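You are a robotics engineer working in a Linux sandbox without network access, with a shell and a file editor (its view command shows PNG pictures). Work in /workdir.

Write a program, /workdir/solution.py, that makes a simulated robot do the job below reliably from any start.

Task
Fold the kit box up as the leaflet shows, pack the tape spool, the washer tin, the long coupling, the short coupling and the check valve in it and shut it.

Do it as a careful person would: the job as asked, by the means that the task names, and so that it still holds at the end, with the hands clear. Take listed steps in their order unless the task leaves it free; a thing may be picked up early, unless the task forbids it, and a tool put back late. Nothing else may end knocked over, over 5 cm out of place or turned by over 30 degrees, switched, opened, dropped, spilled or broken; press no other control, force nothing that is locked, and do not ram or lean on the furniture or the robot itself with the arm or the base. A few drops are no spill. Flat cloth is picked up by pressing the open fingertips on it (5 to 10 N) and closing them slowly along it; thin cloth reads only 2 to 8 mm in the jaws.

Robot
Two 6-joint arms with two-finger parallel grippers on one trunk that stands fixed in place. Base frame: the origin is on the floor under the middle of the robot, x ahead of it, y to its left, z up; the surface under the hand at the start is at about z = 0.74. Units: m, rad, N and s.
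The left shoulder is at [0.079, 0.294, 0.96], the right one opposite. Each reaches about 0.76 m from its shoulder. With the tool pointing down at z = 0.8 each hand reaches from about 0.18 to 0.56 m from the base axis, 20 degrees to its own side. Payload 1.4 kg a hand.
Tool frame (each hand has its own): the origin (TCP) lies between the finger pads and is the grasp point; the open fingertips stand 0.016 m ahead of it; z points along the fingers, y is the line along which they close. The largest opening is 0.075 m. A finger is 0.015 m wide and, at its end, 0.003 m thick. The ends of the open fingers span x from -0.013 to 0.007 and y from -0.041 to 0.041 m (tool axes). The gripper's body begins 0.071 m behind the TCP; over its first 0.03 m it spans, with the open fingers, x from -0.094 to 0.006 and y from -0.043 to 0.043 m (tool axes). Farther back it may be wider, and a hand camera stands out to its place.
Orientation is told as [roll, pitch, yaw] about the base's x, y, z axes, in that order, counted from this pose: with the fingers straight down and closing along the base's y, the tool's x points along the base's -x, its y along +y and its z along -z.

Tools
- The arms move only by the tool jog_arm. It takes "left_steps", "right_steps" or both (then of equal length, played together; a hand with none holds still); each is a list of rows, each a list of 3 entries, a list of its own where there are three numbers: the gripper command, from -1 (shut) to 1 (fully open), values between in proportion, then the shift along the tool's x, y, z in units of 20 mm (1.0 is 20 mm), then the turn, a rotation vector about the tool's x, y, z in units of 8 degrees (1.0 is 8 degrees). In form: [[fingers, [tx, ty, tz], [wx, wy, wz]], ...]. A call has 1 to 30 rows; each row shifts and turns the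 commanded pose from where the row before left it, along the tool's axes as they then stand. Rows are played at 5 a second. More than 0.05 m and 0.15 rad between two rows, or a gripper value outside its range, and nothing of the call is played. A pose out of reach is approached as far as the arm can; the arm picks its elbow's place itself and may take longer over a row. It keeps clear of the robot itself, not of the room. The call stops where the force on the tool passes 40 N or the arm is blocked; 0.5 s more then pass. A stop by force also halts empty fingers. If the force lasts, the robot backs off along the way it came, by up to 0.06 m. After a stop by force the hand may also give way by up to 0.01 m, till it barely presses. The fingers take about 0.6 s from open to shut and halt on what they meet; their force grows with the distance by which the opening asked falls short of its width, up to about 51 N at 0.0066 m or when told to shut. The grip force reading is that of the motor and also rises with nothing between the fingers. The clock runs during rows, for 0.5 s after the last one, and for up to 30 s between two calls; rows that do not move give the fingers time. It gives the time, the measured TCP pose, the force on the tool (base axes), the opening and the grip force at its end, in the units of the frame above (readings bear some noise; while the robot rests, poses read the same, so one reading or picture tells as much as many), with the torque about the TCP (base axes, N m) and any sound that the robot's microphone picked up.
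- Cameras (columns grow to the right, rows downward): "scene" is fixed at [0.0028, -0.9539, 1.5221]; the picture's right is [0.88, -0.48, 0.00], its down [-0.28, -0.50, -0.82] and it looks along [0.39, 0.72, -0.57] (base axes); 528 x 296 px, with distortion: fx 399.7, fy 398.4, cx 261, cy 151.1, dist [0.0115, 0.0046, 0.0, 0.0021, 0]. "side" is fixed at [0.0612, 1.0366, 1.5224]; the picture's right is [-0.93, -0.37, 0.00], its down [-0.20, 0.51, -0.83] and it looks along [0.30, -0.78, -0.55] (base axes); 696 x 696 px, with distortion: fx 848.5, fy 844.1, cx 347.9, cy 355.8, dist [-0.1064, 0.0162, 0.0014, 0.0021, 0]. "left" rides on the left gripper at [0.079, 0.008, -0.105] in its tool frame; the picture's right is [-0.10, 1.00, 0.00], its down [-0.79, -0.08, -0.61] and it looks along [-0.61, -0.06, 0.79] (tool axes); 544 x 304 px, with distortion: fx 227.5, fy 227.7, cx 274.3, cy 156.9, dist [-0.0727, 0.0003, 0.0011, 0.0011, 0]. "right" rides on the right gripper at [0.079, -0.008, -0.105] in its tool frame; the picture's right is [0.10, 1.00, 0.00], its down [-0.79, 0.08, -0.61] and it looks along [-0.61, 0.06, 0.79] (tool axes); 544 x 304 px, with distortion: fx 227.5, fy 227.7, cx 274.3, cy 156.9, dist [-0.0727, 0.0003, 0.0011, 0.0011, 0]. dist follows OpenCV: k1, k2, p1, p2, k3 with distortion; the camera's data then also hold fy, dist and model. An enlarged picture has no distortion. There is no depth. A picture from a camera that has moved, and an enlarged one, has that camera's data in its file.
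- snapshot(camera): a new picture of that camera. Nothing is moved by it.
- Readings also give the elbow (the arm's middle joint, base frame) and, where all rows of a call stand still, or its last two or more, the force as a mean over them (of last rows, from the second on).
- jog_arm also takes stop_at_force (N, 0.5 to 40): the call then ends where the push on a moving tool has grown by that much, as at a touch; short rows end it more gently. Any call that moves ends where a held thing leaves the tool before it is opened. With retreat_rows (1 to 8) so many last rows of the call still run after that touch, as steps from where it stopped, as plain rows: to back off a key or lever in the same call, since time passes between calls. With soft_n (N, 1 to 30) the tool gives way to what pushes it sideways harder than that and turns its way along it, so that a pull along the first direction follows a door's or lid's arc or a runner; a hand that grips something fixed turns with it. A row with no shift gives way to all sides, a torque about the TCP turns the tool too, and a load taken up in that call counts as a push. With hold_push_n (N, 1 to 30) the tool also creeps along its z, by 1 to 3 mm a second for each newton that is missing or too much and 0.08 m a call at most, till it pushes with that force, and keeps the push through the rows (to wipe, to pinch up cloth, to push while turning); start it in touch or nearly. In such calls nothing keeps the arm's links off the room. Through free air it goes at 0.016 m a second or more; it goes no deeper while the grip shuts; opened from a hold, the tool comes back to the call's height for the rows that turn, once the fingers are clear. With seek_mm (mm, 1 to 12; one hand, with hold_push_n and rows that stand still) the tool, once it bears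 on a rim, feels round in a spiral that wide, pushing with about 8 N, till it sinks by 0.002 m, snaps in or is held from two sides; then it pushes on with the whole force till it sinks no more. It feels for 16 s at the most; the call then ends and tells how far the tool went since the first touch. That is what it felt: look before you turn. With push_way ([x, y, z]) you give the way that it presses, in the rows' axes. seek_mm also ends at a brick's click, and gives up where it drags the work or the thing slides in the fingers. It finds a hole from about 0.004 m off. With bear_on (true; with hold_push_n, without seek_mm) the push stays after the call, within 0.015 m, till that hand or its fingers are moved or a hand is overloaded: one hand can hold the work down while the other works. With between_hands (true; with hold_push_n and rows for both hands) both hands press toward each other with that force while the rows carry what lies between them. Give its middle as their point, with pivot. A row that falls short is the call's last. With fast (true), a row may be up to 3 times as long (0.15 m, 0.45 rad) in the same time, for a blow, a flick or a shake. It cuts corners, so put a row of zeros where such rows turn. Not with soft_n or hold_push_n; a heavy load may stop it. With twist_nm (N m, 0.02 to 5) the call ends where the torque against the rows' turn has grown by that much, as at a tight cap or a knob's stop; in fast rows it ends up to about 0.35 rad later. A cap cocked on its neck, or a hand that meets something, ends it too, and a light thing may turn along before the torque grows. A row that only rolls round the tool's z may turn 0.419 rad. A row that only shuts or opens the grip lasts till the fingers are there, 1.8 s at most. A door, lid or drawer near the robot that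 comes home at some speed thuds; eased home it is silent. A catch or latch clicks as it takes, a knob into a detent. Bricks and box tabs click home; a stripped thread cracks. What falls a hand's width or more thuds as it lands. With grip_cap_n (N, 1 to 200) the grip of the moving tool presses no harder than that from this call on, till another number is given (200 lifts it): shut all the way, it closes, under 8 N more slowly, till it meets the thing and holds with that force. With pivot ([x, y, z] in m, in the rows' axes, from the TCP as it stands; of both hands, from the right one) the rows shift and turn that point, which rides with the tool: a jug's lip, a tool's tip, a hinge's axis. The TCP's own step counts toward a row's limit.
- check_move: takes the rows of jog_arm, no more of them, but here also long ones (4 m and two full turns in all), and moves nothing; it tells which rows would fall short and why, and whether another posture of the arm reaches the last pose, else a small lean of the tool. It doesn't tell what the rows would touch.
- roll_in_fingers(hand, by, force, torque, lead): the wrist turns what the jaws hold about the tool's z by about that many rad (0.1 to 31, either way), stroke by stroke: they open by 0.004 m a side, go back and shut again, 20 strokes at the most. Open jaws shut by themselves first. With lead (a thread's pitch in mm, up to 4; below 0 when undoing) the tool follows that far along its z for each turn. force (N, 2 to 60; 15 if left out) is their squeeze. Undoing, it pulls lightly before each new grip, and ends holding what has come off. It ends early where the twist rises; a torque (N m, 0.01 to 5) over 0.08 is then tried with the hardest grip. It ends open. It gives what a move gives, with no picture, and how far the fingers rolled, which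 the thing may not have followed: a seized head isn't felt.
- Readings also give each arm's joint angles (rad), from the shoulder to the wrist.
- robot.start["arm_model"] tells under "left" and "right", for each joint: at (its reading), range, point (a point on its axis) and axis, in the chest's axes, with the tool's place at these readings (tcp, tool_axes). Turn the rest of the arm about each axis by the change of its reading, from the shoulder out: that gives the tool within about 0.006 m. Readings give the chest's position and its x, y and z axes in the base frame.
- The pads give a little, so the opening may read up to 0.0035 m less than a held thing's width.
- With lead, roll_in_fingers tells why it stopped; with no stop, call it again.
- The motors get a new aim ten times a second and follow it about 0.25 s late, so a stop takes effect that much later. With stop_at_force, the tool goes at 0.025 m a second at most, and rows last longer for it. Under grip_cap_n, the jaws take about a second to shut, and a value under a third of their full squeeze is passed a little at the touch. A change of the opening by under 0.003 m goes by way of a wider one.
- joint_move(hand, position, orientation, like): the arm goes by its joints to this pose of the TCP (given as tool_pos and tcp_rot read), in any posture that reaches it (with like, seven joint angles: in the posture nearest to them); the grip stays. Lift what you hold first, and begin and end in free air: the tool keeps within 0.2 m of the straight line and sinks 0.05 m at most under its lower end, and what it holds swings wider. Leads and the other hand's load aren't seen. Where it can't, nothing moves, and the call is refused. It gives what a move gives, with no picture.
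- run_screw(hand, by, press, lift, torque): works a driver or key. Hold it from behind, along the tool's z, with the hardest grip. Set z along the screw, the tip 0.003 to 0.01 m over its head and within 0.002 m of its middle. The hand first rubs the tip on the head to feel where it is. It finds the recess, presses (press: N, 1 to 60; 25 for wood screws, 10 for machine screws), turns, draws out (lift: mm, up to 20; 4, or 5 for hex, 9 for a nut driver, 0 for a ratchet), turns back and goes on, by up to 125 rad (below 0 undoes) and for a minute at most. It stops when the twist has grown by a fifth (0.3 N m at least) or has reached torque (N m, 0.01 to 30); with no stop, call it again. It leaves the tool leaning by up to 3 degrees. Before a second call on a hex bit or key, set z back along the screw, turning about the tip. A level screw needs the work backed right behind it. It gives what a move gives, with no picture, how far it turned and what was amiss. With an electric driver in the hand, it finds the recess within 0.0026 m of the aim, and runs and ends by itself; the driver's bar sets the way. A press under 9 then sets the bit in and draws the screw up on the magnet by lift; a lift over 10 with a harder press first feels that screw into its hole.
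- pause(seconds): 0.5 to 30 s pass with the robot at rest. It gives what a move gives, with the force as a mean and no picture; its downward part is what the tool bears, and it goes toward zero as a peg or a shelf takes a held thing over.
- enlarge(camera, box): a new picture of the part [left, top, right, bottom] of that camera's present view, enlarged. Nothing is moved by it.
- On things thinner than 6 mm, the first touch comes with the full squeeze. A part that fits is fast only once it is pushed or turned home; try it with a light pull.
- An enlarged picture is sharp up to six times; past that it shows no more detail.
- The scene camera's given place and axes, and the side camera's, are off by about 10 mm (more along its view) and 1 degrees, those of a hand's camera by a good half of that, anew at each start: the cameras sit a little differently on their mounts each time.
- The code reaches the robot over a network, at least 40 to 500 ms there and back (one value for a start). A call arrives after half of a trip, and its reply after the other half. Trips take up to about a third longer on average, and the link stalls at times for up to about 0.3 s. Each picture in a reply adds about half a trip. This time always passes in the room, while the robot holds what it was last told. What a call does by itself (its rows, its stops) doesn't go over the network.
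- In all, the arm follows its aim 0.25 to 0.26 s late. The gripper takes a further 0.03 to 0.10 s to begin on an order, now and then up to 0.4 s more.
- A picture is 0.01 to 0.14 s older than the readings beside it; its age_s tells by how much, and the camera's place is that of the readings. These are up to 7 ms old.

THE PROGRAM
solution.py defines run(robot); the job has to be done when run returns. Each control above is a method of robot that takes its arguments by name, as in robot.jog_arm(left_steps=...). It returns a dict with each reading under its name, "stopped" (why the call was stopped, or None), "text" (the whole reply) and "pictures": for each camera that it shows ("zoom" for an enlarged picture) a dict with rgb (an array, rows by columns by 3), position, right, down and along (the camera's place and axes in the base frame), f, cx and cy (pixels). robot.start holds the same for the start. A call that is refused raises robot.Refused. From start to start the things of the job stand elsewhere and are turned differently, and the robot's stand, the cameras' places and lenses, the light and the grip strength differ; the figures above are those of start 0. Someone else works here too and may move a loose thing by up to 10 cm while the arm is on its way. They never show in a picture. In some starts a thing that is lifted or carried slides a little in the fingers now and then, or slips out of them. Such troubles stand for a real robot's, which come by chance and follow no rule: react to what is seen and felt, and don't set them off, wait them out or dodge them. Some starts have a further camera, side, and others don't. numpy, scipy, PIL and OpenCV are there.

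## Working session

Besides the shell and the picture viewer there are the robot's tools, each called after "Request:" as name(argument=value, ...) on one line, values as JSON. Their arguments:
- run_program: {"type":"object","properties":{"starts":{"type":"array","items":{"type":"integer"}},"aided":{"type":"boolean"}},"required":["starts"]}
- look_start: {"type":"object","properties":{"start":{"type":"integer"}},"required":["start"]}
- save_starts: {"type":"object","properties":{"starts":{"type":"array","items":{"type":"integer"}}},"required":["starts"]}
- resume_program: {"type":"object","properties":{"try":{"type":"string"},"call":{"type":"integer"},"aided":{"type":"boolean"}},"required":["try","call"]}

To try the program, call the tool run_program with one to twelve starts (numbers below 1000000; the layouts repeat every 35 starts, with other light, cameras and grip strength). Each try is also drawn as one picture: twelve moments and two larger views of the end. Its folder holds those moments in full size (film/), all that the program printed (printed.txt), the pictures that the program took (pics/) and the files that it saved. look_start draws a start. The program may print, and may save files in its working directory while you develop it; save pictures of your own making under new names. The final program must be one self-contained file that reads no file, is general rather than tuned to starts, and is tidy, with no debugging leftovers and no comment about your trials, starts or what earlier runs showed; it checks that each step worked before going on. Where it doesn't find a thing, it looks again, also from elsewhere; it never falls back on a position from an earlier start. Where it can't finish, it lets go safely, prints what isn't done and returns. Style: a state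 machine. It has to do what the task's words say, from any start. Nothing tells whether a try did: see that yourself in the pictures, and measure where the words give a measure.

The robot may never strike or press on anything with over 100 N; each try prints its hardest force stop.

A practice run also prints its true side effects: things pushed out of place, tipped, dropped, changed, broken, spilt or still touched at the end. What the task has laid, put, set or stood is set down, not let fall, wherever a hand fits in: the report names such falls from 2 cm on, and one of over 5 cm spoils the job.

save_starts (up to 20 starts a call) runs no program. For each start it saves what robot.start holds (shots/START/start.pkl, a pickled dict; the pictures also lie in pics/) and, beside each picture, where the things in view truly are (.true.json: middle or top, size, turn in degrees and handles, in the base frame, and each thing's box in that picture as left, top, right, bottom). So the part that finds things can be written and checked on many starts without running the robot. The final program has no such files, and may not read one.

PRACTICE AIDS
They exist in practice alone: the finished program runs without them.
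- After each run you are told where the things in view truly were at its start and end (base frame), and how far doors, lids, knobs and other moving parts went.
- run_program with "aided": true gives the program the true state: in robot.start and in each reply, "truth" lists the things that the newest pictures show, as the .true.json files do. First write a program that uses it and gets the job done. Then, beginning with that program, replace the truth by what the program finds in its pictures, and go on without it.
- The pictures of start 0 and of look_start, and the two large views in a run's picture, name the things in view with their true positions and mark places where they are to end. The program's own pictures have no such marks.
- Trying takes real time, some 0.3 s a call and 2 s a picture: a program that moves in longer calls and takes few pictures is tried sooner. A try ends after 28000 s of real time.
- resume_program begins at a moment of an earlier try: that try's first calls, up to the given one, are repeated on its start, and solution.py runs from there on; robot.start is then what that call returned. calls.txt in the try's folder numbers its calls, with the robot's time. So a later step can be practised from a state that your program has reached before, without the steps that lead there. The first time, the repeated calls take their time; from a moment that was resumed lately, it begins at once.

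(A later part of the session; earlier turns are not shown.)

View /workdir/runs/002_start0/pics/003_zoom.png

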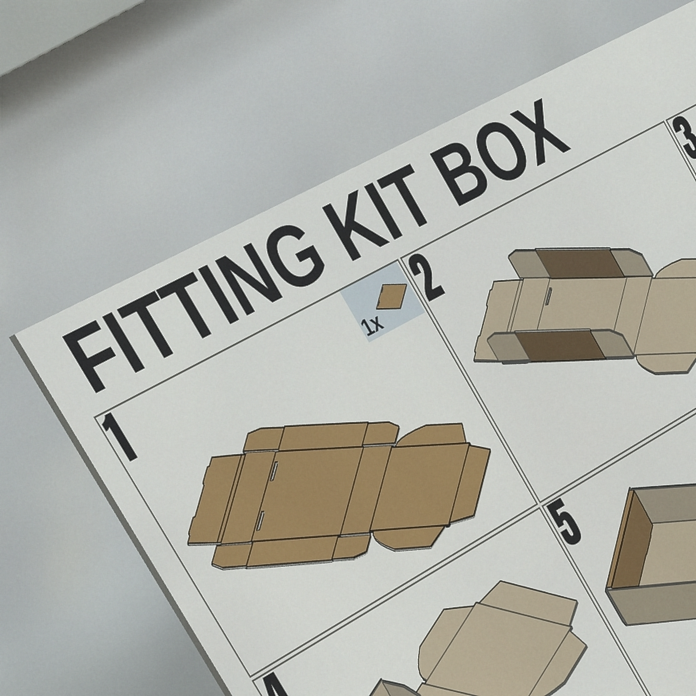

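View /workdir/runs/002_start0/pics/004_zoom.png

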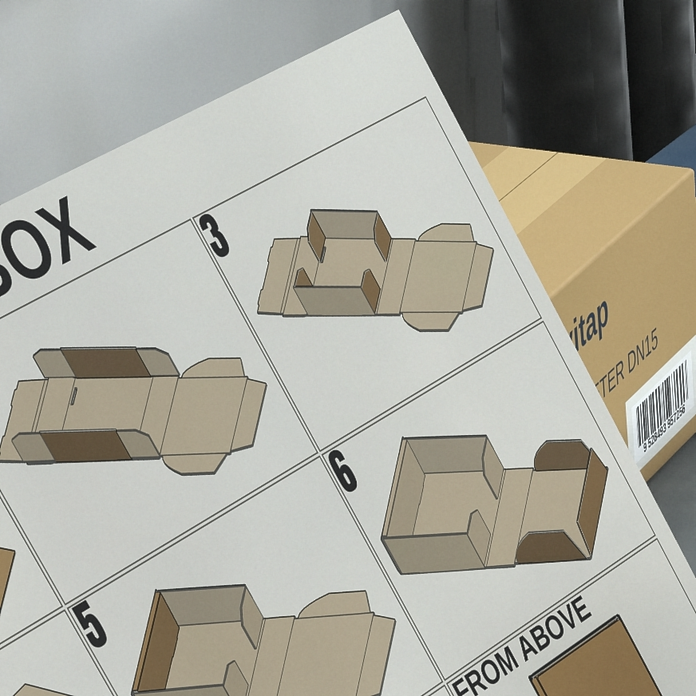

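View /workdir/runs/002_start0/pics/005_zoom.png

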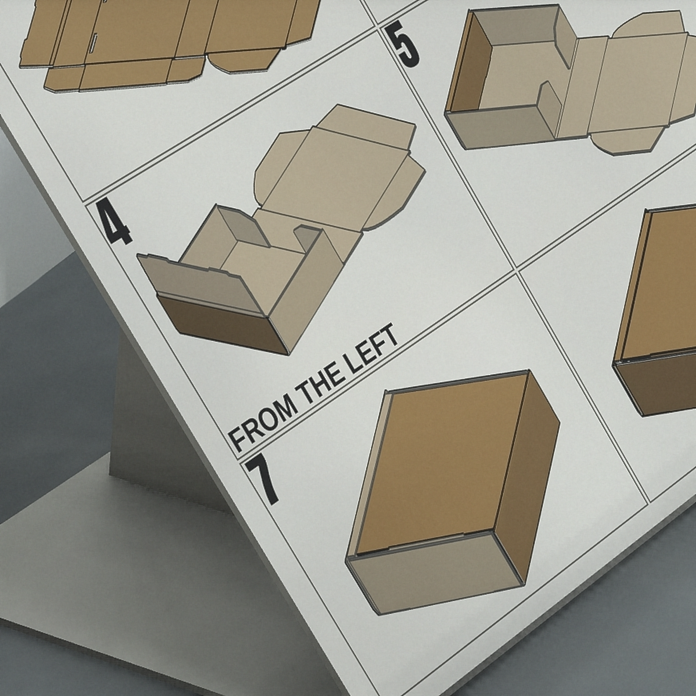

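View /workdir/runs/002_start0/pics/006_zoom.png

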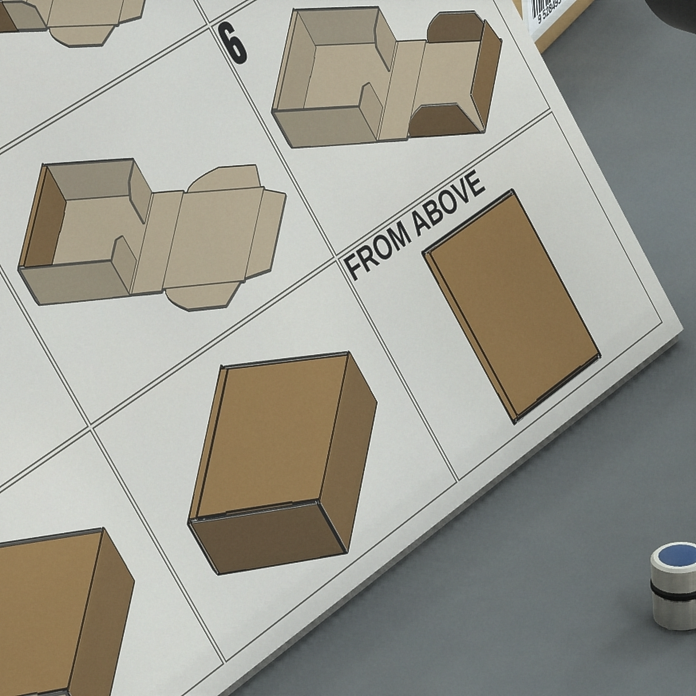

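```bash
cd /workdir && cat > /tmp/a.py <<'EOF'
import json,glob,pickle
for s in range(20):
    T={}
    for f in glob.glob(f'shots/{s}/pics/*.true.json'):
        for t in json.load(open(f))['things']: T[t['name']]=t
    st=pickle.load(open(f'shots/{s}/start.pkl','rb'))
    b=T['kit box']
    print(s,'box',b['centre'],b['size'],b['yaw'],T.get('kit box inside',{}).get('size'),list(st['pictures']), st['left_tool_pos'],st['right_tool_pos'], st['chest position'])
    print('    ',[(n[:9],T[n]['centre'][:2]) for n in ['tape spool','washer tin','long coupling','short coupling','check valve'] if n in T])
    if s in (0,):
        for n in T: print(n,{k:v for k,v in T[n].items() if k not in('name','box')})
names=set()
for f in glob.glob(f'shots/*/pics/*.true.json'):
    for t in json.load(open(f))['things']: names.add((t['name'],tuple(t.get('size',[]))))
for n in sorted(names): print(n)
EOF
python3 /tmp/a.py
```

```text
0 box [0.442, -0.006, 0.741] [0.183, 0.153, 0.003] 0.0 [0.156, 0.116] ['scene', 'right', 'left', 'side'] [0.3488, 0.1834, 0.9511] [0.357, -0.176, 0.9499] [0.0001, -0.0, 0.96]
     [('tape spoo', [0.572, 0.346]), ('washer ti', [0.383, 0.366]), ('long coup', [0.387, -0.314]), ('short cou', [0.331, -0.245]), ('check val', [0.627, -0.122])]
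kit box {'centre': [0.442, -0.006, 0.741], 'size': [0.183, 0.153, 0.003], 'yaw': 0.0, 'tilt': 0, 'foot_top_z': [0.74, 0.743]}
tape spool {'centre': [0.572, 0.346, 0.748], 'size': [0.052, 0.049, 0.017], 'yaw': -151.0, 'tilt': 0, 'foot_top_z': [0.74, 0.757]}
kit box inside {'top': [0.442, -0.004, 0.743], 'size': [0.156, 0.116], 'yaw': 0.0}
washer tin {'centre': [0.383, 0.366, 0.75], 'size': [0.042, 0.042, 0.02], 'yaw': -132.0, 'tilt': 0, 'foot_top_z': [0.74, 0.76]}
long coupling {'centre': [0.387, -0.314, 0.761], 'size': [0.03, 0.035, 0.043], 'yaw': -140.0, 'tilt': 0, 'foot_top_z': [0.74, 0.783]}
short coupling {'centre': [0.331, -0.245, 0.754], 'size': [0.03, 0.035, 0.029], 'yaw': 6.0, 'tilt': 0, 'foot_top_z': [0.74, 0.769]}
check valve {'centre': [0.627, -0.122, 0.752], 'size': [0.021, 0.021, 0.024], 'yaw': -135.0, 'tilt': 0, 'foot_top_z': [0.74, 0.764]}
kit box left lid wing {'centre': [0.335, 0.196, 0.741], 'handles': [[0.32, 0.208, 0.741]], 'moves': 'turns', 'axis': [0.0, 1.0, 0.0], 'pivot': [0.355, 0.193, 0.741], 'now': 0.0, 'shut_open': [90.0, 0.0]}
kit box left front ear {'centre': [0.325, -0.109, 0.741], 'handles': [[0.335, -0.131, 0.741]], 'moves': 'turns', 'axis': [-1.0, 0.0, 0.0], 'pivot': [0.324, -0.079, 0.741], 'now': -0.0, 'shut_open': [90.0, 0.0]}
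kit box inner wall {'centre': [0.442, -0.166, 0.741], 'handles': [[0.442, -0.183, 0.741]], 'moves': 'turns', 'axis': [-1.0, 0.0, 0.0], 'pivot': [0.442, -0.14, 0.741], 'now': -0.0, 'shut_open': [90.0, 0.0]}
kit box left back ear {'centre': [0.325, 0.096, 0.741], 'handles': [[0.335, 0.118, 0.741]], 'moves': 'turns', 'axis': [1.0, 0.0, 0.0], 'pivot': [0.324, 0.067, 0.741], 'now': 0.0, 'shut_open': [90.0, 0.0]}
kit box wall top {'centre': [0.442, -0.137, 0.741], 'moves': 'turns', 'axis': [-1.0, 0.0, 0.0], 'pivot': [0.442, -0.134, 0.741], 'now': -0.0, 'shut_open': [90.0, 0.0]}
kit box lid {'centre': [0.442, 0.193, 0.741], 'moves': 'turns', 'axis': [1.0, 0.0, 0.0], 'pivot': [0.442, 0.122, 0.741], 'now': 0.0, 'shut_open': [90.0, 0.0]}
kit box front wall {'centre': [0.442, -0.108, 0.741], 'moves': 'turns', 'axis': [-1.0, 0.0, 0.0], 'pivot': [0.442, -0.083, 0.741], 'now': -0.0, 'shut_open': [90.0, 0.0]}
kit box back wall {'centre': [0.442, 0.096, 0.741], 'moves': 'turns', 'axis': [1.0, 0.0, 0.0], 'pivot': [0.442, 0.071, 0.741], 'now': -0.0, 'shut_open': [90.0, 0.0]}
kit box lid flap {'centre': [0.442, 0.286, 0.741], 'handles': [[0.442, 0.3, 0.741]], 'moves': 'turns', 'axis': [1.0, 0.0, 0.0], 'pivot': [0.442, 0.265, 0.741], 'now': 0.0, 'shut_open': [90.0, 0.0]}
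1 box [0.396, -0.075, 0.741] [0.183, 0.153, 0.003] -28.0 [0.156, 0.116] ['scene', 'right', 'left', 'side'] [0.3246, 0.0912, 0.9506] [0.2897, -0.164, 0.9769] [0.0003, -0.0002, 0.9601]
     [('tape spoo', [0.364, 0.333]), ('washer ti', [0.596, 0.255]), ('long coup', [0.532, -0.329]), ('short cou', [0.288, -0.29]), ('check val', [0.238, -0.267])]
2 box [0.494, 0.02, 0.741] [0.183, 0.153, 0.003] -34.0 [0.156, 0.116] ['scene', 'right', 'left', 'side'] [0.3162, 0.1033, 0.9716] [0.3081, -0.126, 0.9944] [-0.0, -0.0001, 0.96]
     [('tape spoo', [0.355, 0.328]), ('washer ti', [0.531, 0.412]), ('long coup', [0.34, -0.276]), ('short cou', [0.668, -0.191]), ('check val', [0.645, -0.287])]
3 box [0.441, -0.128, 0.741] [0.183, 0.153, 0.003] -35.0 [0.156, 0.116] ['scene', 'right', 'left', 'side'] [0.2938, 0.4044, 0.9849] [0.3393, -0.2748, 0.9496] [0.0002, -0.0, 0.9599]
     [('tape spoo', [0.472, 0.342]), ('washer ti', [0.676, 0.317]), ('long coup', [0.481, -0.395]), ('short cou', [0.476, -0.534]), ('check val', [0.341, -0.371])]
4 box [0.431, -0.002, 0.741] [0.183, 0.153, 0.003] 2.0 [0.156, 0.116] ['scene', 'right', 'left', 'side'] [0.3088, 0.1242, 0.9503] [0.2565, -0.4659, 0.9939] [0.0001, 0.0001, 0.9599]
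     [('tape spoo', [0.655, 0.384]), ('washer ti', [0.338, 0.355]), ('long coup', [0.537, -0.214]), ('short cou', [0.514, -0.326]), ('check val', [0.436, -0.266])]
5 box [0.422, -0.029, 0.741] [0.183, 0.153, 0.003] -6.0 [0.156, 0.116] ['scene', 'right', 'left', 'side'] [0.2638, 0.085, 1.0093] [0.2574, -0.4723, 0.9871] [-0.0002, 0.0, 0.9601]
     [('tape spoo', [0.32, 0.316]), ('washer ti', [0.704, 0.182]), ('long coup', [0.329, -0.274]), ('short cou', [0.564, -0.265]), ('check val', [0.623, -0.028])]
6 box [0.482, -0.125, 0.741] [0.183, 0.153, 0.003] -27.0 [0.156, 0.116] ['scene', 'right', 'left', 'side'] [0.2718, 0.0358, 0.9518] [0.3046, -0.2591, 0.9747] [-0.0002, 0.0001, 0.96]
     [('tape spoo', [0.341, 0.121]), ('washer ti', [0.601, 0.276]), ('long coup', [0.324, -0.37]), ('short cou', [0.686, -0.358]), ('check val', [0.349, -0.453])]
7 box [0.48, -0.018, 0.741] [0.183, 0.153, 0.003] -177.0 [0.156, 0.116] ['scene', 'right', 'left', 'side'] [0.2909, 0.4104, 0.9495] [0.3349, -0.2095, 0.9862] [-0.0001, 0.0, 0.96]
     [('tape spoo', [0.6, 0.238]), ('washer ti', [0.388, 0.226]), ('long coup', [0.457, -0.527]), ('short cou', [0.377, -0.417]), ('check val', [0.566, -0.394])]
8 box [0.436, -0.12, 0.741] [0.183, 0.153, 0.003] 29.0 [0.156, 0.116] ['scene', 'right', 'left', 'side'] [0.2755, 0.0198, 0.9532] [0.317, -0.2373, 1.017] [0.0002, 0.0001, 0.9602]
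     [('tape spoo', [0.371, 0.245]), ('washer ti', [0.525, 0.204]), ('long coup', [0.373, -0.528]), ('short cou', [0.234, -0.385]), ('check val', [0.559, -0.333])]
9 box [0.373, -0.012, 0.741] [0.183, 0.153, 0.003] -19.0 [0.156, 0.116] ['scene', 'right', 'left', 'side'] [0.3614, 0.1559, 0.9508] [0.3344, -0.5131, 0.9533] [0.0001, -0.0002, 0.96]
     [('tape spoo', [0.27, 0.477]), ('washer ti', [0.489, 0.433]), ('long coup', [0.607, -0.366]), ('short cou', [0.352, -0.28]), ('check val', [0.519, -0.119])]
10 box [0.486, -0.128, 0.741] [0.183, 0.153, 0.003] 6.0 [0.156, 0.116] ['scene', 'right', 'left', 'side'] [0.2718, 0.0487, 0.9844] [0.3652, -0.3135, 0.9498] [0.0002, 0.0001, 0.9601]
     [('tape spoo', [0.432, 0.244]), ('washer ti', [0.752, 0.217]), ('long coup', [0.338, -0.443]), ('short cou', [0.314, -0.197]), ('check val', [0.407, -0.378])]
11 box [0.432, -0.079, 0.741] [0.183, 0.153, 0.003] 6.0 [0.156, 0.116] ['scene', 'right', 'left', 'side'] [0.2698, 0.0426, 0.9531] [0.2336, -0.4932, 0.9903] [0.0001, -0.0, 0.9602]
     [('tape spoo', [0.337, 0.315]), ('washer ti', [0.581, 0.331]), ('long coup', [0.584, -0.366]), ('short cou', [0.447, -0.289]), ('check val', [0.349, -0.329])]
12 box [0.459, 0.033, 0.741] [0.183, 0.153, 0.003] 13.0 [0.156, 0.116] ['scene', 'right', 'left', 'side'] [0.2454, 0.475, 0.9668] [0.3113, -0.1259, 0.9498] [0.0, 0.0001, 0.96]
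     [('tape spoo', [0.543, 0.418]), ('washer ti', [0.455, 0.453]), ('long coup', [0.276, -0.206]), ('short cou', [0.357, -0.239]), ('check val', [0.298, -0.272])]
13 box [0.398, -0.116, 0.741] [0.183, 0.153, 0.003] 0.0 [0.156, 0.116] ['scene', 'right', 'left', 'side'] [0.3, 0.3871, 0.949] [0.3114, -0.3016, 0.9499] [-0.0, -0.0, 0.96]
     [('tape spoo', [0.275, 0.282]), ('washer ti', [0.341, 0.249]), ('long coup', [0.299, -0.309]), ('short cou', [0.243, -0.447]), ('check val', [0.304, -0.366])]
14 box [0.499, 0.012, 0.741] [0.183, 0.153, 0.003] 171.0 [0.156, 0.116] ['scene', 'right', 'left', 'side'] [0.3803, 0.2023, 0.9507] [0.3086, -0.13, 0.9503] [0.0001, 0.0, 0.9598]
     [('tape spoo', [0.377, 0.48]), ('washer ti', [0.46, 0.284]), ('long coup', [0.327, -0.09]), ('short cou', [0.436, -0.371]), ('check val', [0.542, -0.364])]
15 box [0.453, 0.035, 0.741] [0.183, 0.153, 0.003] 158.0 [0.156, 0.116] ['scene', 'right', 'left', 'side'] [0.3154, 0.103, 0.9515] [0.3075, -0.1237, 0.9515] [0.0001, -0.0, 0.9602]
     [('tape spoo', [0.483, 0.308]), ('washer ti', [0.647, 0.302]), ('long coup', [0.414, -0.367]), ('short cou', [0.632, -0.109]), ('check val', [0.59, -0.285])]
16 box [0.406, 0.036, 0.741] [0.183, 0.153, 0.003] -28.0 [0.156, 0.116] ['scene', 'right', 'left', 'side'] [0.3111, 0.1278, 0.951] [0.2584, -0.4701, 0.9971] [0.0001, -0.0001, 0.9599]
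     [('tape spoo', [0.239, 0.161]), ('washer ti', [0.325, 0.388]), ('long coup', [0.526, -0.232]), ('short cou', [0.466, -0.242]), ('check val', [0.393, -0.262])]
17 box [0.337, -0.185, 0.741] [0.183, 0.153, 0.003] 128.0 [0.156, 0.116] ['scene', 'right', 'left', 'side'] [0.3106, 0.3575, 0.949] [0.2424, -0.3093, 0.9499] [-0.0002, 0.0, 0.9599]
     [('tape spoo', [0.359, 0.258]), ('washer ti', [0.507, 0.221]), ('long coup', [0.418, -0.51]), ('short cou', [0.568, -0.358]), ('check val', [0.257, -0.538])]
18 box [0.471, -0.105, 0.741] [0.183, 0.153, 0.003] -6.0 [0.156, 0.116] ['scene', 'right', 'left', 'side'] [0.3246, 0.0761, 0.951] [0.2827, -0.1841, 1.0178] [0.0001, 0.0, 0.96]
     [('tape spoo', [0.324, 0.162]), ('washer ti', [0.337, 0.282]), ('long coup', [0.591, -0.427]), ('short cou', [0.287, -0.113]), ('check val', [0.339, -0.253])]
19 box [0.48, -0.035, 0.741] [0.183, 0.153, 0.003] -23.0 [0.156, 0.116] ['scene', 'right', 'left', 'side'] [0.2701, 0.4518, 1.0064] [0.3131, -0.1128, 0.9502] [0.0001, 0.0, 0.96]
     [('tape spoo', [0.557, 0.432]), ('washer ti', [0.455, 0.353]), ('long coup', [0.368, -0.25]), ('short cou', [0.574, -0.282]), ('check val', [0.396, -0.336])]
('check valve', (0.021, 0.021, 0.024))
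('kit box', (0.183, 0.153, 0.003))
('kit box back wall', ())
('kit box front wall', ())
('kit box inner wall', ())
('kit box inside', (0.156, 0.116))
('kit box left back ear', ())
('kit box left front ear', ())
('kit box left lid wing', ())
('kit box left side', ())
('kit box lid', ())
('kit box lid flap', ())
('kit box right back ear', ())
('kit box right front ear', ())
('kit box right lid wing', ())
('kit box right side', ())
('kit box wall top', ())
('long coupling', (0.03, 0.035, 0.043))
('short coupling', (0.03, 0.035, 0.029))
('tape spool', (0.052, 0.049, 0.017))
('washer tin', (0.042, 0.042, 0.02))
```

```bash
cd /workdir && cat > /tmp/b.py <<'EOF'
from PIL import Image
W=Image.new('RGB',(528*3,296*4))
for i in range(12):
    W.paste(Image.open(f'shots/{i+1}/pics/000_scene.png'),(528*(i%3),296*(i//3)))
W.save('/tmp/scenes.png')
EOF
python3 /tmp/b.py; pip list 2>/dev/null | head -50; which gcc g++ cc
```

```text
which: no gcc in (/usr/local/sbin:/usr/local/bin:/usr/sbin:/usr/bin:/sbin:/bin)
which: no g++ in (/usr/local/sbin:/usr/local/bin:/usr/sbin:/usr/bin:/sbin:/bin)
which: no cc in (/usr/local/sbin:/usr/local/bin:/usr/sbin:/usr/bin:/sbin:/bin)
```

View /tmp/scenes.png

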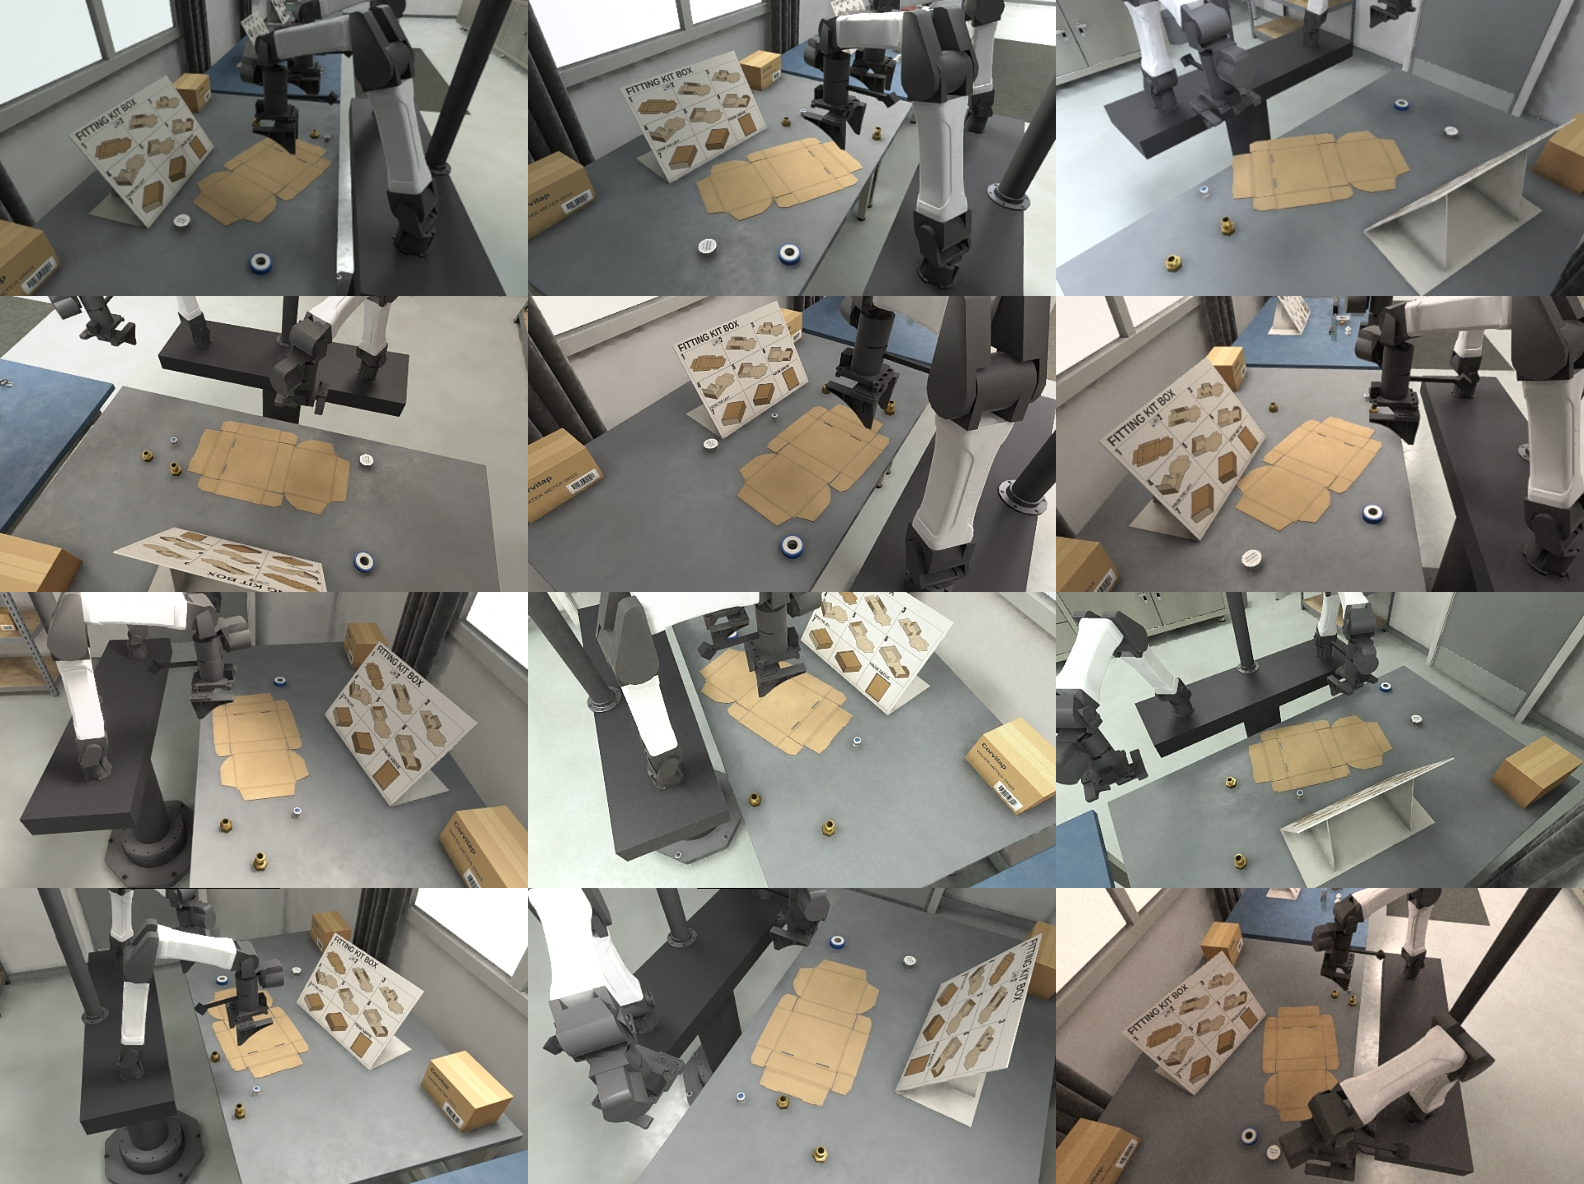

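```bash
cd /workdir && cat > /tmp/a.py <<'EOF'
import json,glob,pickle,numpy as np
from collections import defaultdict
D=defaultdict(list)
for s in range(20):
    T={}
    for f in glob.glob(f'shots/{s}/pics/*.true.json'):
        for t in json.load(open(f))['things']: T[t['name']]=t
    b=T['kit box']; c=np.array(b['centre']); 
    v=np.array(T['kit box lid flap']['centre'])-np.array(T['kit box inner wall']['centre']) if 'kit box lid flap' in T and 'kit box inner wall' in T else None
    a=np.radians(b['yaw']) if v is None else np.arctan2(v[1],v[0])-np.pi/2
    R=np.array([[np.cos(a),-np.sin(a),0],[np.sin(a),np.cos(a),0],[0,0,1]])
    for n,t in T.items():
        if 'pivot' in t:
            D[n].append(np.r_[R.T@(np.array(t['centre'])-c),R.T@(np.array(t['pivot'])-c),R.T@np.array(t['axis'])/1000,R.T@(np.array(t.get('handles',[c])[0])-c)])
np.set_printoptions(precision=1,suppress=True,linewidth=200)
for n in sorted(D): print(f'{n:28s}',len(D[n]),np.mean(D[n],0)*1000)
for s in range(20):
    st=pickle.load(open(f'shots/{s}/start.pkl','rb'))
    print(s,[(k,np.round(p['position'],2).tolist(),round(p['f']),p['rgb'].shape[:2]) for k,p in st['pictures'].items() if k in('scene','side')], st['pictures']['left']['f'],st['pictures']['left']['rgb'].shape)
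print(st['pictures']['left'].keys(), st.keys())
EOF
python3 /tmp/a.py; python3 -c "
import cv2,scipy,numpy;print(cv2.__version__,scipy.__version__,numpy.__version__)
import importlib.util as u
print([m for m in ['mujoco','matplotlib','torch','sklearn','numba','skimage'] if u.find_spec(m)])"
```

```text
kit box back wall            19 [  0.  102.4   0.   -0.   76.7   0.    1.    0.    0.    0.    0.    0. ]
kit box front wall           14 [  -0.  -102.     0.     0.2  -76.4    0.    -1.     0.     0.     0.     0.     0. ]
kit box inner wall           11 [   0.1 -159.3    0.    -0.1 -134.2    0.    -1.     0.     0.     0.1 -176.5    0. ]
kit box left back ear        17 [-117.   101.8    0.  -117.8   73.1    0.     1.     0.     0.  -106.8  123.7    0. ]
kit box left front ear       15 [-116.9 -102.5    0.  -117.7  -72.9    0.    -1.     0.     0.  -106.7 -125.1    0. ]
kit box left lid wing        16 [-106.7  202.4    0.   -87.1  199.2    0.    -0.     1.     0.  -122.1  214.2    0. ]
kit box left side            16 [-117.1    0.     0.   -91.4    0.1    0.    -0.     1.     0.     0.     0.     0. ]
kit box lid                  14 [  0.  199.2   0.   -0.1 127.5   0.    1.    0.    0.    0.    0.    0. ]
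kit box lid flap             12 [ -0.3 291.6   0.   -0.5 270.5   0.    1.    0.    0.   -0.5 305.7   0. ]
kit box right back ear       10 [116.7 101.9   0.  117.8  73.4   0.    1.    0.    0.  112.4 123.7   0. ]
kit box right front ear      8 [ 117.3 -102.3    0.   117.8  -72.7    0.1   -1.    -0.     0.   113.  -124.8    0. ]
kit box right lid wing       8 [106.2 202.5   0.   86.6 199.3   0.    0.   -1.    0.  121.6 214.3   0. ]
kit box right side           8 [117.3   0.4   0.1  91.6   0.2   0.1   0.   -1.    0.    0.    0.    0. ]
kit box wall top             12 [  -0.1 -130.9    0.     0.  -127.4    0.    -1.     0.     0.     0.     0.     0. ]
0 [('scene', [0.0, -0.95, 1.52], 400, (296, 528)), ('side', [0.06, 1.04, 1.52], 848, (696, 696))] 227.5 (304, 544, 3)
1 [('scene', [0.27, 0.77, 1.34], 310, (296, 528)), ('side', [-0.0, -1.01, 1.51], 837, (696, 696))] 227.5 (304, 544, 3)
2 [('scene', [0.12, 0.77, 1.4], 335, (296, 528)), ('side', [-0.14, 1.35, 1.8], 848, (696, 696))] 227.5 (304, 544, 3)
3 [('scene', [1.01, -0.6, 1.46], 355, (296, 528)), ('side', [-0.53, -1.14, 1.81], 848, (696, 696))] 227.5 (304, 544, 3)
4 [('scene', [0.96, 0.2, 1.65], 328, (296, 528)), ('side', [-0.17, 1.37, 1.73], 848, (696, 696))] 227.5 (304, 544, 3)
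5 [('scene', [0.12, 0.62, 1.42], 318, (296, 528)), ('side', [-0.13, 1.19, 1.84], 848, (696, 696))] 227.5 (304, 544, 3)
6 [('scene', [0.4, 0.69, 1.37], 342, (296, 528)), ('side', [0.69, -0.79, 1.37], 524, (696, 696))] 227.5 (304, 544, 3)
7 [('scene', [0.41, -0.91, 1.51], 343, (296, 528)), ('side', [0.11, 0.42, 1.71], 773, (696, 696))] 227.5 (304, 544, 3)
8 [('scene', [0.16, -0.77, 1.61], 353, (296, 528)), ('side', [0.88, -0.62, 1.61], 569, (696, 696))] 227.5 (304, 544, 3)
9 [('scene', [0.99, -0.38, 1.6], 312, (296, 528)), ('side', [0.21, 0.7, 1.6], 536, (696, 696))] 227.5 (304, 544, 3)
10 [('scene', [0.19, -1.14, 1.71], 400, (296, 528)), ('side', [1.08, -0.28, 1.62], 589, (696, 696))] 227.5 (304, 544, 3)
11 [('scene', [0.64, -0.62, 1.6], 365, (296, 528)), ('side', [-0.02, 0.88, 1.65], 848, (696, 696))] 227.5 (304, 544, 3)
12 [('scene', [0.32, 0.63, 1.61], 273, (296, 528)), ('side', [0.91, -0.04, 1.61], 607, (696, 696))] 227.5 (304, 544, 3)
13 [('scene', [0.04, 0.14, 1.75], 374, (296, 528)), ('side', [0.96, -0.1, 1.54], 695, (696, 696))] 227.5 (304, 544, 3)
14 [('scene', [0.24, -0.71, 1.4], 344, (296, 528)), ('side', [0.99, -0.35, 1.5], 605, (696, 696))] 227.5 (304, 544, 3)
15 [('scene', [0.46, -1.04, 1.78], 400, (296, 528)), ('side', [0.97, 0.38, 1.63], 643, (696, 696))] 227.5 (304, 544, 3)
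16 [('scene', [0.27, 0.76, 1.37], 288, (296, 528)), ('side', [0.83, -0.69, 1.37], 588, (696, 696))] 227.5 (304, 544, 3)
17 [('scene', [0.22, -0.89, 1.57], 388, (296, 528)), ('side', [0.91, 0.8, 2.32], 848, (696, 696))] 227.5 (304, 544, 3)
18 [('scene', [0.93, -0.22, 1.62], 377, (296, 528)), ('side', [0.31, 0.69, 1.89], 771, (696, 696))] 227.5 (304, 544, 3)
19 [('scene', [0.38, 0.73, 1.49], 307, (296, 528)), ('side', [1.03, -0.39, 1.43], 563, (696, 696))] 227.5 (304, 544, 3)
dict_keys(['position', 'right', 'down', 'along', 'f', 'cx', 'cy', 'fy', 'dist', 'model', 'age_s', 'rgb']) dict_keys(['stopped', 'text', 'clock', 'left_tool_pos', 'left_tcp_rot', 'left_force', 'left_ft_torque', 'left_opening', 'left_gripper_force', 'left_joint angles', 'left_elbow', 'right_tool_pos', 'right_tcp_rot', 'right_force', 'right_ft_torque', 'right_opening', 'right_gripper_force', 'right_joint angles', 'right_elbow', 'chest position', 'chest axes', 'pictures', 'arm_model'])
4.12.0 1.16.1 2.3.5
['mujoco']
```

View /workdir/runs/002_start0/film.png

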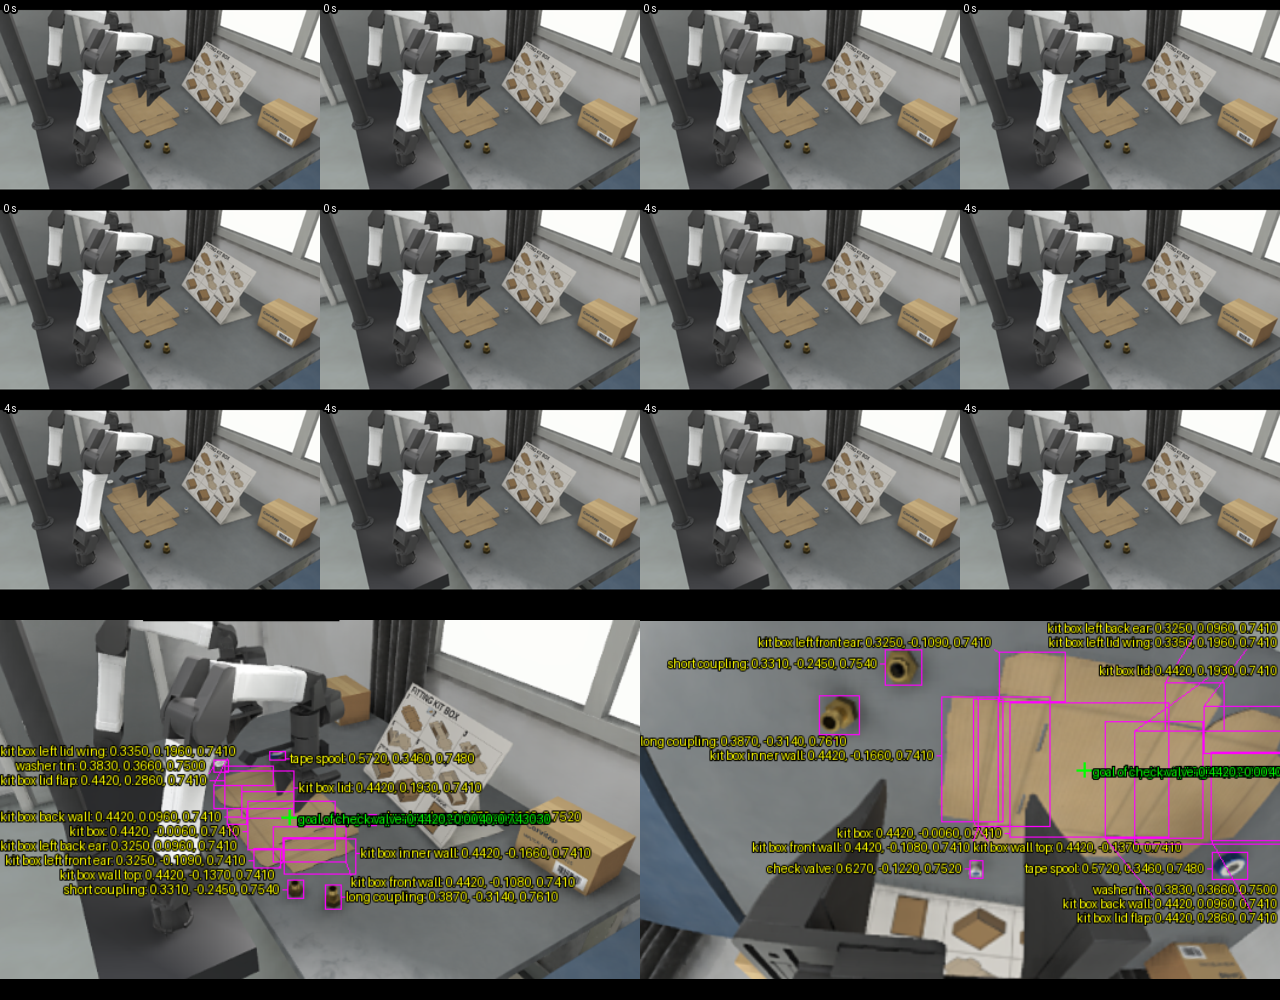

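View /workdir/runs/002_start0/pics/008_zoom.png

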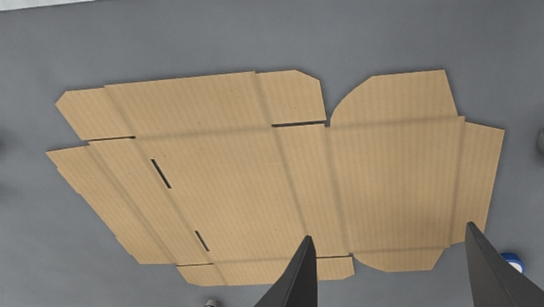

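```bash
cd /workdir && cat > solution.py <<'EOF'
import numpy as np, time
from scipy.spatial.transform import Rotation as Rot
R0=np.diag([-1.,1,-1])
def pose(r,h): return np.array(r[h+'_tool_pos']), Rot.from_euler('xyz',r[h+'_tcp_rot']).as_matrix()@R0
def zoom(robot,cam,P,half):
    c=robot.start['pictures'][cam]; d=np.array(P)-c['position']; z=d@c['along']
    u=c['cx']+c['f']*(d@c['right'])/z; v=c['cy']+c['f']*(d@c['down'])/z; s=half*c['f']/z
    return robot.enlarge(camera=cam,box=[int(u-s),int(v-s),int(u+s),int(v+s)])
def run(robot):
    t=time.time()
    def show(r,tag):
        print(tag,r['clock'],r['left_tool_pos'],r['left_tcp_rot'],r['left_force'],r['left_joint angles'],r['left_opening'],list(r['pictures']),r['stopped'],round(time.time()-t,1))
    r=robot.jog_arm(left_steps=[[1,[0,0,0],[0,0,0]]]); print(r['text']); show(r,'zero')
    r=robot.jog_arm(left_steps=[[1,[0,0,0],[0,0,0]]]); show(r,'zero')
    for i in range(4):
        r=robot.jog_arm(left_steps=[[1,[0,0,0.1],[0,0,0]]]); show(r,'down2')
    for i in range(8):
        r=robot.jog_arm(left_steps=[[1,[0,0,-0.1],[0,0,0]]]); show(r,'up2')
    for i in range(4):
        r=robot.jog_arm(left_steps=[[1,[0,0.1,0],[0,0,0]]]); show(r,'y2')
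    for i in range(4):
        r=robot.jog_arm(left_steps=[[1,[0,-0.1,0],[0,0,0]]]); show(r,'-y2')
    r=robot.jog_arm(left_steps=[[1,[0,0,1],[0,0,0]]]*2); show(r,'down40')
    r=robot.jog_arm(left_steps=[[1,[0,0,-1],[0,0,0]]]*2); show(r,'up40')
    print(robot.check_move(left_steps=[[1,[-30,0,0],[0,0,0]]]))
    r=robot.joint_move(hand='left',position=[0.33,0.36,1.0],orientation=[0.6,0,0.37]); show(r,'jm'); print(r['text'])
    r=robot.joint_move(hand='left',position=[0.33,0.36,1.0],orientation=[0.62,0,0.37]); show(r,'jm')
    p,R=pose(r,'left')
    zoom(robot,'side',p+R@[-0.02,0,-0.1],0.16); zoom(robot,'side',p+R@[-0.04,0,-0.035],0.065)
    r=robot.joint_move(hand='left',position=[0.33,0.36,1.0],orientation=[0,0.62,0.37-1.571]); show(r,'jm')
    p,R=pose(r,'left')
    zoom(robot,'side',p+R@[-0.02,0,-0.1],0.16); zoom(robot,'side',p+R@[-0.0,0,-0.035],0.065)
    r=robot.snapshot(camera='left'); print(r['text']); print(r.keys())
    r=robot.jog_arm(left_steps=[[-1,[0,0,0],[0,0,0]]]); show(r,'shut')
    zoom(robot,'side',p+R@[-0.0,0,-0.035],0.065)
    robot.enlarge(camera='left',box=[220,110,330,200])
EOF
```

```text
(no output)
```

Request:
run_program(starts=[0], aided=true)

```text
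start 0: the program crashed; ended at 24 s after 26 calls; force stops 0; side effects: none; picture: runs/003_start0/film.png
truly, at the start (base frame, m): kit box middle [0.442, -0.006, 0.741], turned 0.0 degrees; tape spool middle [0.572, 0.346, 0.748], turned -151.0 degrees; kit box inside top [0.442, -0.004, 0.743], turned 0.0 degrees; washer tin middle [0.383, 0.366, 0.75], turned -132.0 degrees; long coupling middle [0.387, -0.314, 0.761], turned -140.0 degrees; short coupling middle [0.331, -0.245, 0.754], turned 6.0 degrees; check valve middle [0.627, -0.122, 0.752], turned -135.0 degrees; kit box left lid wing middle [0.335, 0.196, 0.741], turned to 0.0 degrees (shut 90.0, open 0.0); kit box left front ear middle [0.325, -0.109, 0.741], turned to -0.0 degrees (shut 90.0, open 0.0); kit box inner wall middle [0.442, -0.166, 0.741], turned to -0.0 degrees (shut 90.0, open 0.0); kit box left back ear middle [0.325, 0.096, 0.741], turned to 0.0 degrees (shut 90.0, open 0.0); kit box wall top middle [0.442, -0.137, 0.741], turned to -0.0 degrees (shut 90.0, open 0.0); kit box lid middle [0.442, 0.193, 0.741], turned to 0.0 degrees (shut 90.0, open 0.0); kit box front wall middle [0.442, -0.108, 0.741], turned to -0.0 degrees (shut 90.0, open 0.0); kit box back wall middle [0.442, 0.096, 0.741], turned to -0.0 degrees (shut 90.0, open 0.0); kit box lid flap middle [0.442, 0.286, 0.741], turned to 0.0 degrees (shut 90.0, open 0.0)
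truly, at the end (base frame, m): kit box middle [0.442, -0.006, 0.741], turned 0.0 degrees; tape spool middle [0.572, 0.346, 0.748], turned -151.0 degrees; kit box inside top [0.442, -0.004, 0.743], turned 0.0 degrees; washer tin middle [0.383, 0.366, 0.75], turned -132.0 degrees; long coupling middle [0.387, -0.314, 0.761], turned -140.0 degrees; short coupling middle [0.331, -0.245, 0.754], turned 6.0 degrees; check valve middle [0.627, -0.122, 0.752], turned -135.0 degrees; kit box left lid wing middle [0.335, 0.196, 0.741], turned to 0.0 degrees (shut 90.0, open 0.0); kit box left front ear middle [0.325, -0.109, 0.741], turned to -0.0 degrees (shut 90.0, open 0.0); kit box inner wall middle [0.442, -0.166, 0.741], turned to -0.0 degrees (shut 90.0, open 0.0); kit box wall top middle [0.442, -0.137, 0.741], turned to -0.0 degrees (shut 90.0, open 0.0); kit box lid middle [0.442, 0.193, 0.741], turned to 0.0 degrees (shut 90.0, open 0.0); kit box left back ear middle [0.325, 0.096, 0.741], turned to 0.0 degrees (shut 90.0, open 0.0); kit box front wall middle [0.442, -0.108, 0.741], turned to -0.0 degrees (shut 90.0, open 0.0); kit box back wall middle [0.442, 0.096, 0.741], turned to -0.0 degrees (shut 90.0, open 0.0); kit box lid flap middle [0.442, 0.286, 0.741], turned to 0.0 degrees (shut 90.0, open 0.0)
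truly, parts that move: kit box left lid wing turns from 90 (shut) to 0 (open) degrees: 0 at the start, 0 to 0 on the way, 0 at the end; kit box left front ear turns from 90 (shut) to 0 (open) degrees: -0 at the start, -0 to -0 on the way, -0 at the end; kit box inner wall turns from 90 (shut) to 0 (open) degrees: -0 at the start, -0 to -0 on the way, -0 at the end; kit box left back ear turns from 90 (shut) to 0 (open) degrees: 0 at the start, 0 to 0 on the way, 0 at the end; kit box wall top turns from 90 (shut) to 0 (open) degrees: -0 at the start, -0 to -0 on the way, -0 at the end; kit box lid turns from 90 (shut) to 0 (open) degrees: 0 at the start, 0 to 0 on the way, 0 at the end; kit box front wall turns from 90 (shut) to 0 (open) degrees: -0 at the start, -0 to -0 on the way, -0 at the end; kit box back wall turns from 90 (shut) to 0 (open) degrees: -0 at the start, -0 to -0 on the way, -0 at the end
'tilt': 0, 'foot_top_z': [0.74, 0.764]}, {'name': 'kit box left lid wing', 'centre': [0.335, 0.196, 0.741], 'handles': [[0.32, 0.208, 0.741]], 'moves': 'turns', 'axis': [0.0, 1.0, 0.0], 'pivot': [0.355, 0.193, 0.741], 'now': 0.0, 'shut_open': [90.0, 0.0]}, {'name': 'kit box left front ear', 'centre': [0.325, -0.109, 0.741], 'handles': [[0.335, -0.131, 0.741]], 'moves': 'turns', 'axis': [-1.0, 0.0, 0.0], 'pivot': [0.324, -0.079, 0.741], 'now': -0.0, 'shut_open': [90.0, 0.0]}, {'name': 'kit box inner wall', 'centre': [0.442, -0.166, 0.741], 'handles': [[0.442, -0.183, 0.741]], 'moves': 'turns', 'axis': [-1.0, 0.0, 0.0], 'pivot': [0.442, -0.14, 0.741], 'now': -0.0, 'shut_open': [90.0, 0.0]}, {'name': 'kit box wall top', 'centre': [0.442, -0.137, 0.741], 'moves': 'turns', 'axis': [-1.0, 0.0, 0.0], 'pivot': [0.442, -0.134, 0.741], 'now': -0.0, 'shut_open': [90.0, 0.0]},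 {'name': 'kit box lid', 'centre': [0.442, 0.193, 0.741], 'moves': 'turns', 'axis': [1.0, 0.0, 0.0], 'pivot': [0.442, 0.122, 0.741], 'now': 0.0, 'shut_open': [90.0, 0.0]}, {'name': 'kit box left back ear', 'centre': [0.325, 0.096, 0.741], 'handles': [[0.335, 0.118, 0.741]], 'moves': 'turns', 'axis': [1.0, 0.0, 0.0], 'pivot': [0.324, 0.067, 0.741], 'now': 0.0, 'shut_open': [90.0, 0.0]}, {'name': 'kit box front wall', 'centre': [0.442, -0.108, 0.741], 'moves': 'turns', 'axis': [-1.0, 0.0, 0.0], 'pivot': [0.442, -0.083, 0.741], 'now': -0.0, 'shut_open': [90.0, 0.0]}, {'name': 'kit box back wall', 'centre': [0.442, 0.096, 0.741], 'moves': 'turns', 'axis': [1.0, 0.0, 0.0], 'pivot': [0.442, 0.071, 0.741], 'now': -0.0, 'shut_open': [90.0, 0.0]}, {'name': 'kit box lid flap', 'centre': [0.442, 0.286, 0.741], 'handles': [[0.442, 0.3, 0.741]], 'moves': 'turns', 'axis': [1.0, 0.0, 0.0], 'pivot': [0.442, 0.265, 0.741], 'now': 0.0, 'shut_open': [90.0, 0.0]}], 'pictures': {}}
Traceback (most recent call last):
  File "solution.py", line 26, in run
    r=robot.joint_move(hand='left',position=[0.33,0.36,1.0],orientation=[0.6,0,0.37]); show(r,'jm'); print(r['text'])
Refused: it found no way there; nothing moved
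```

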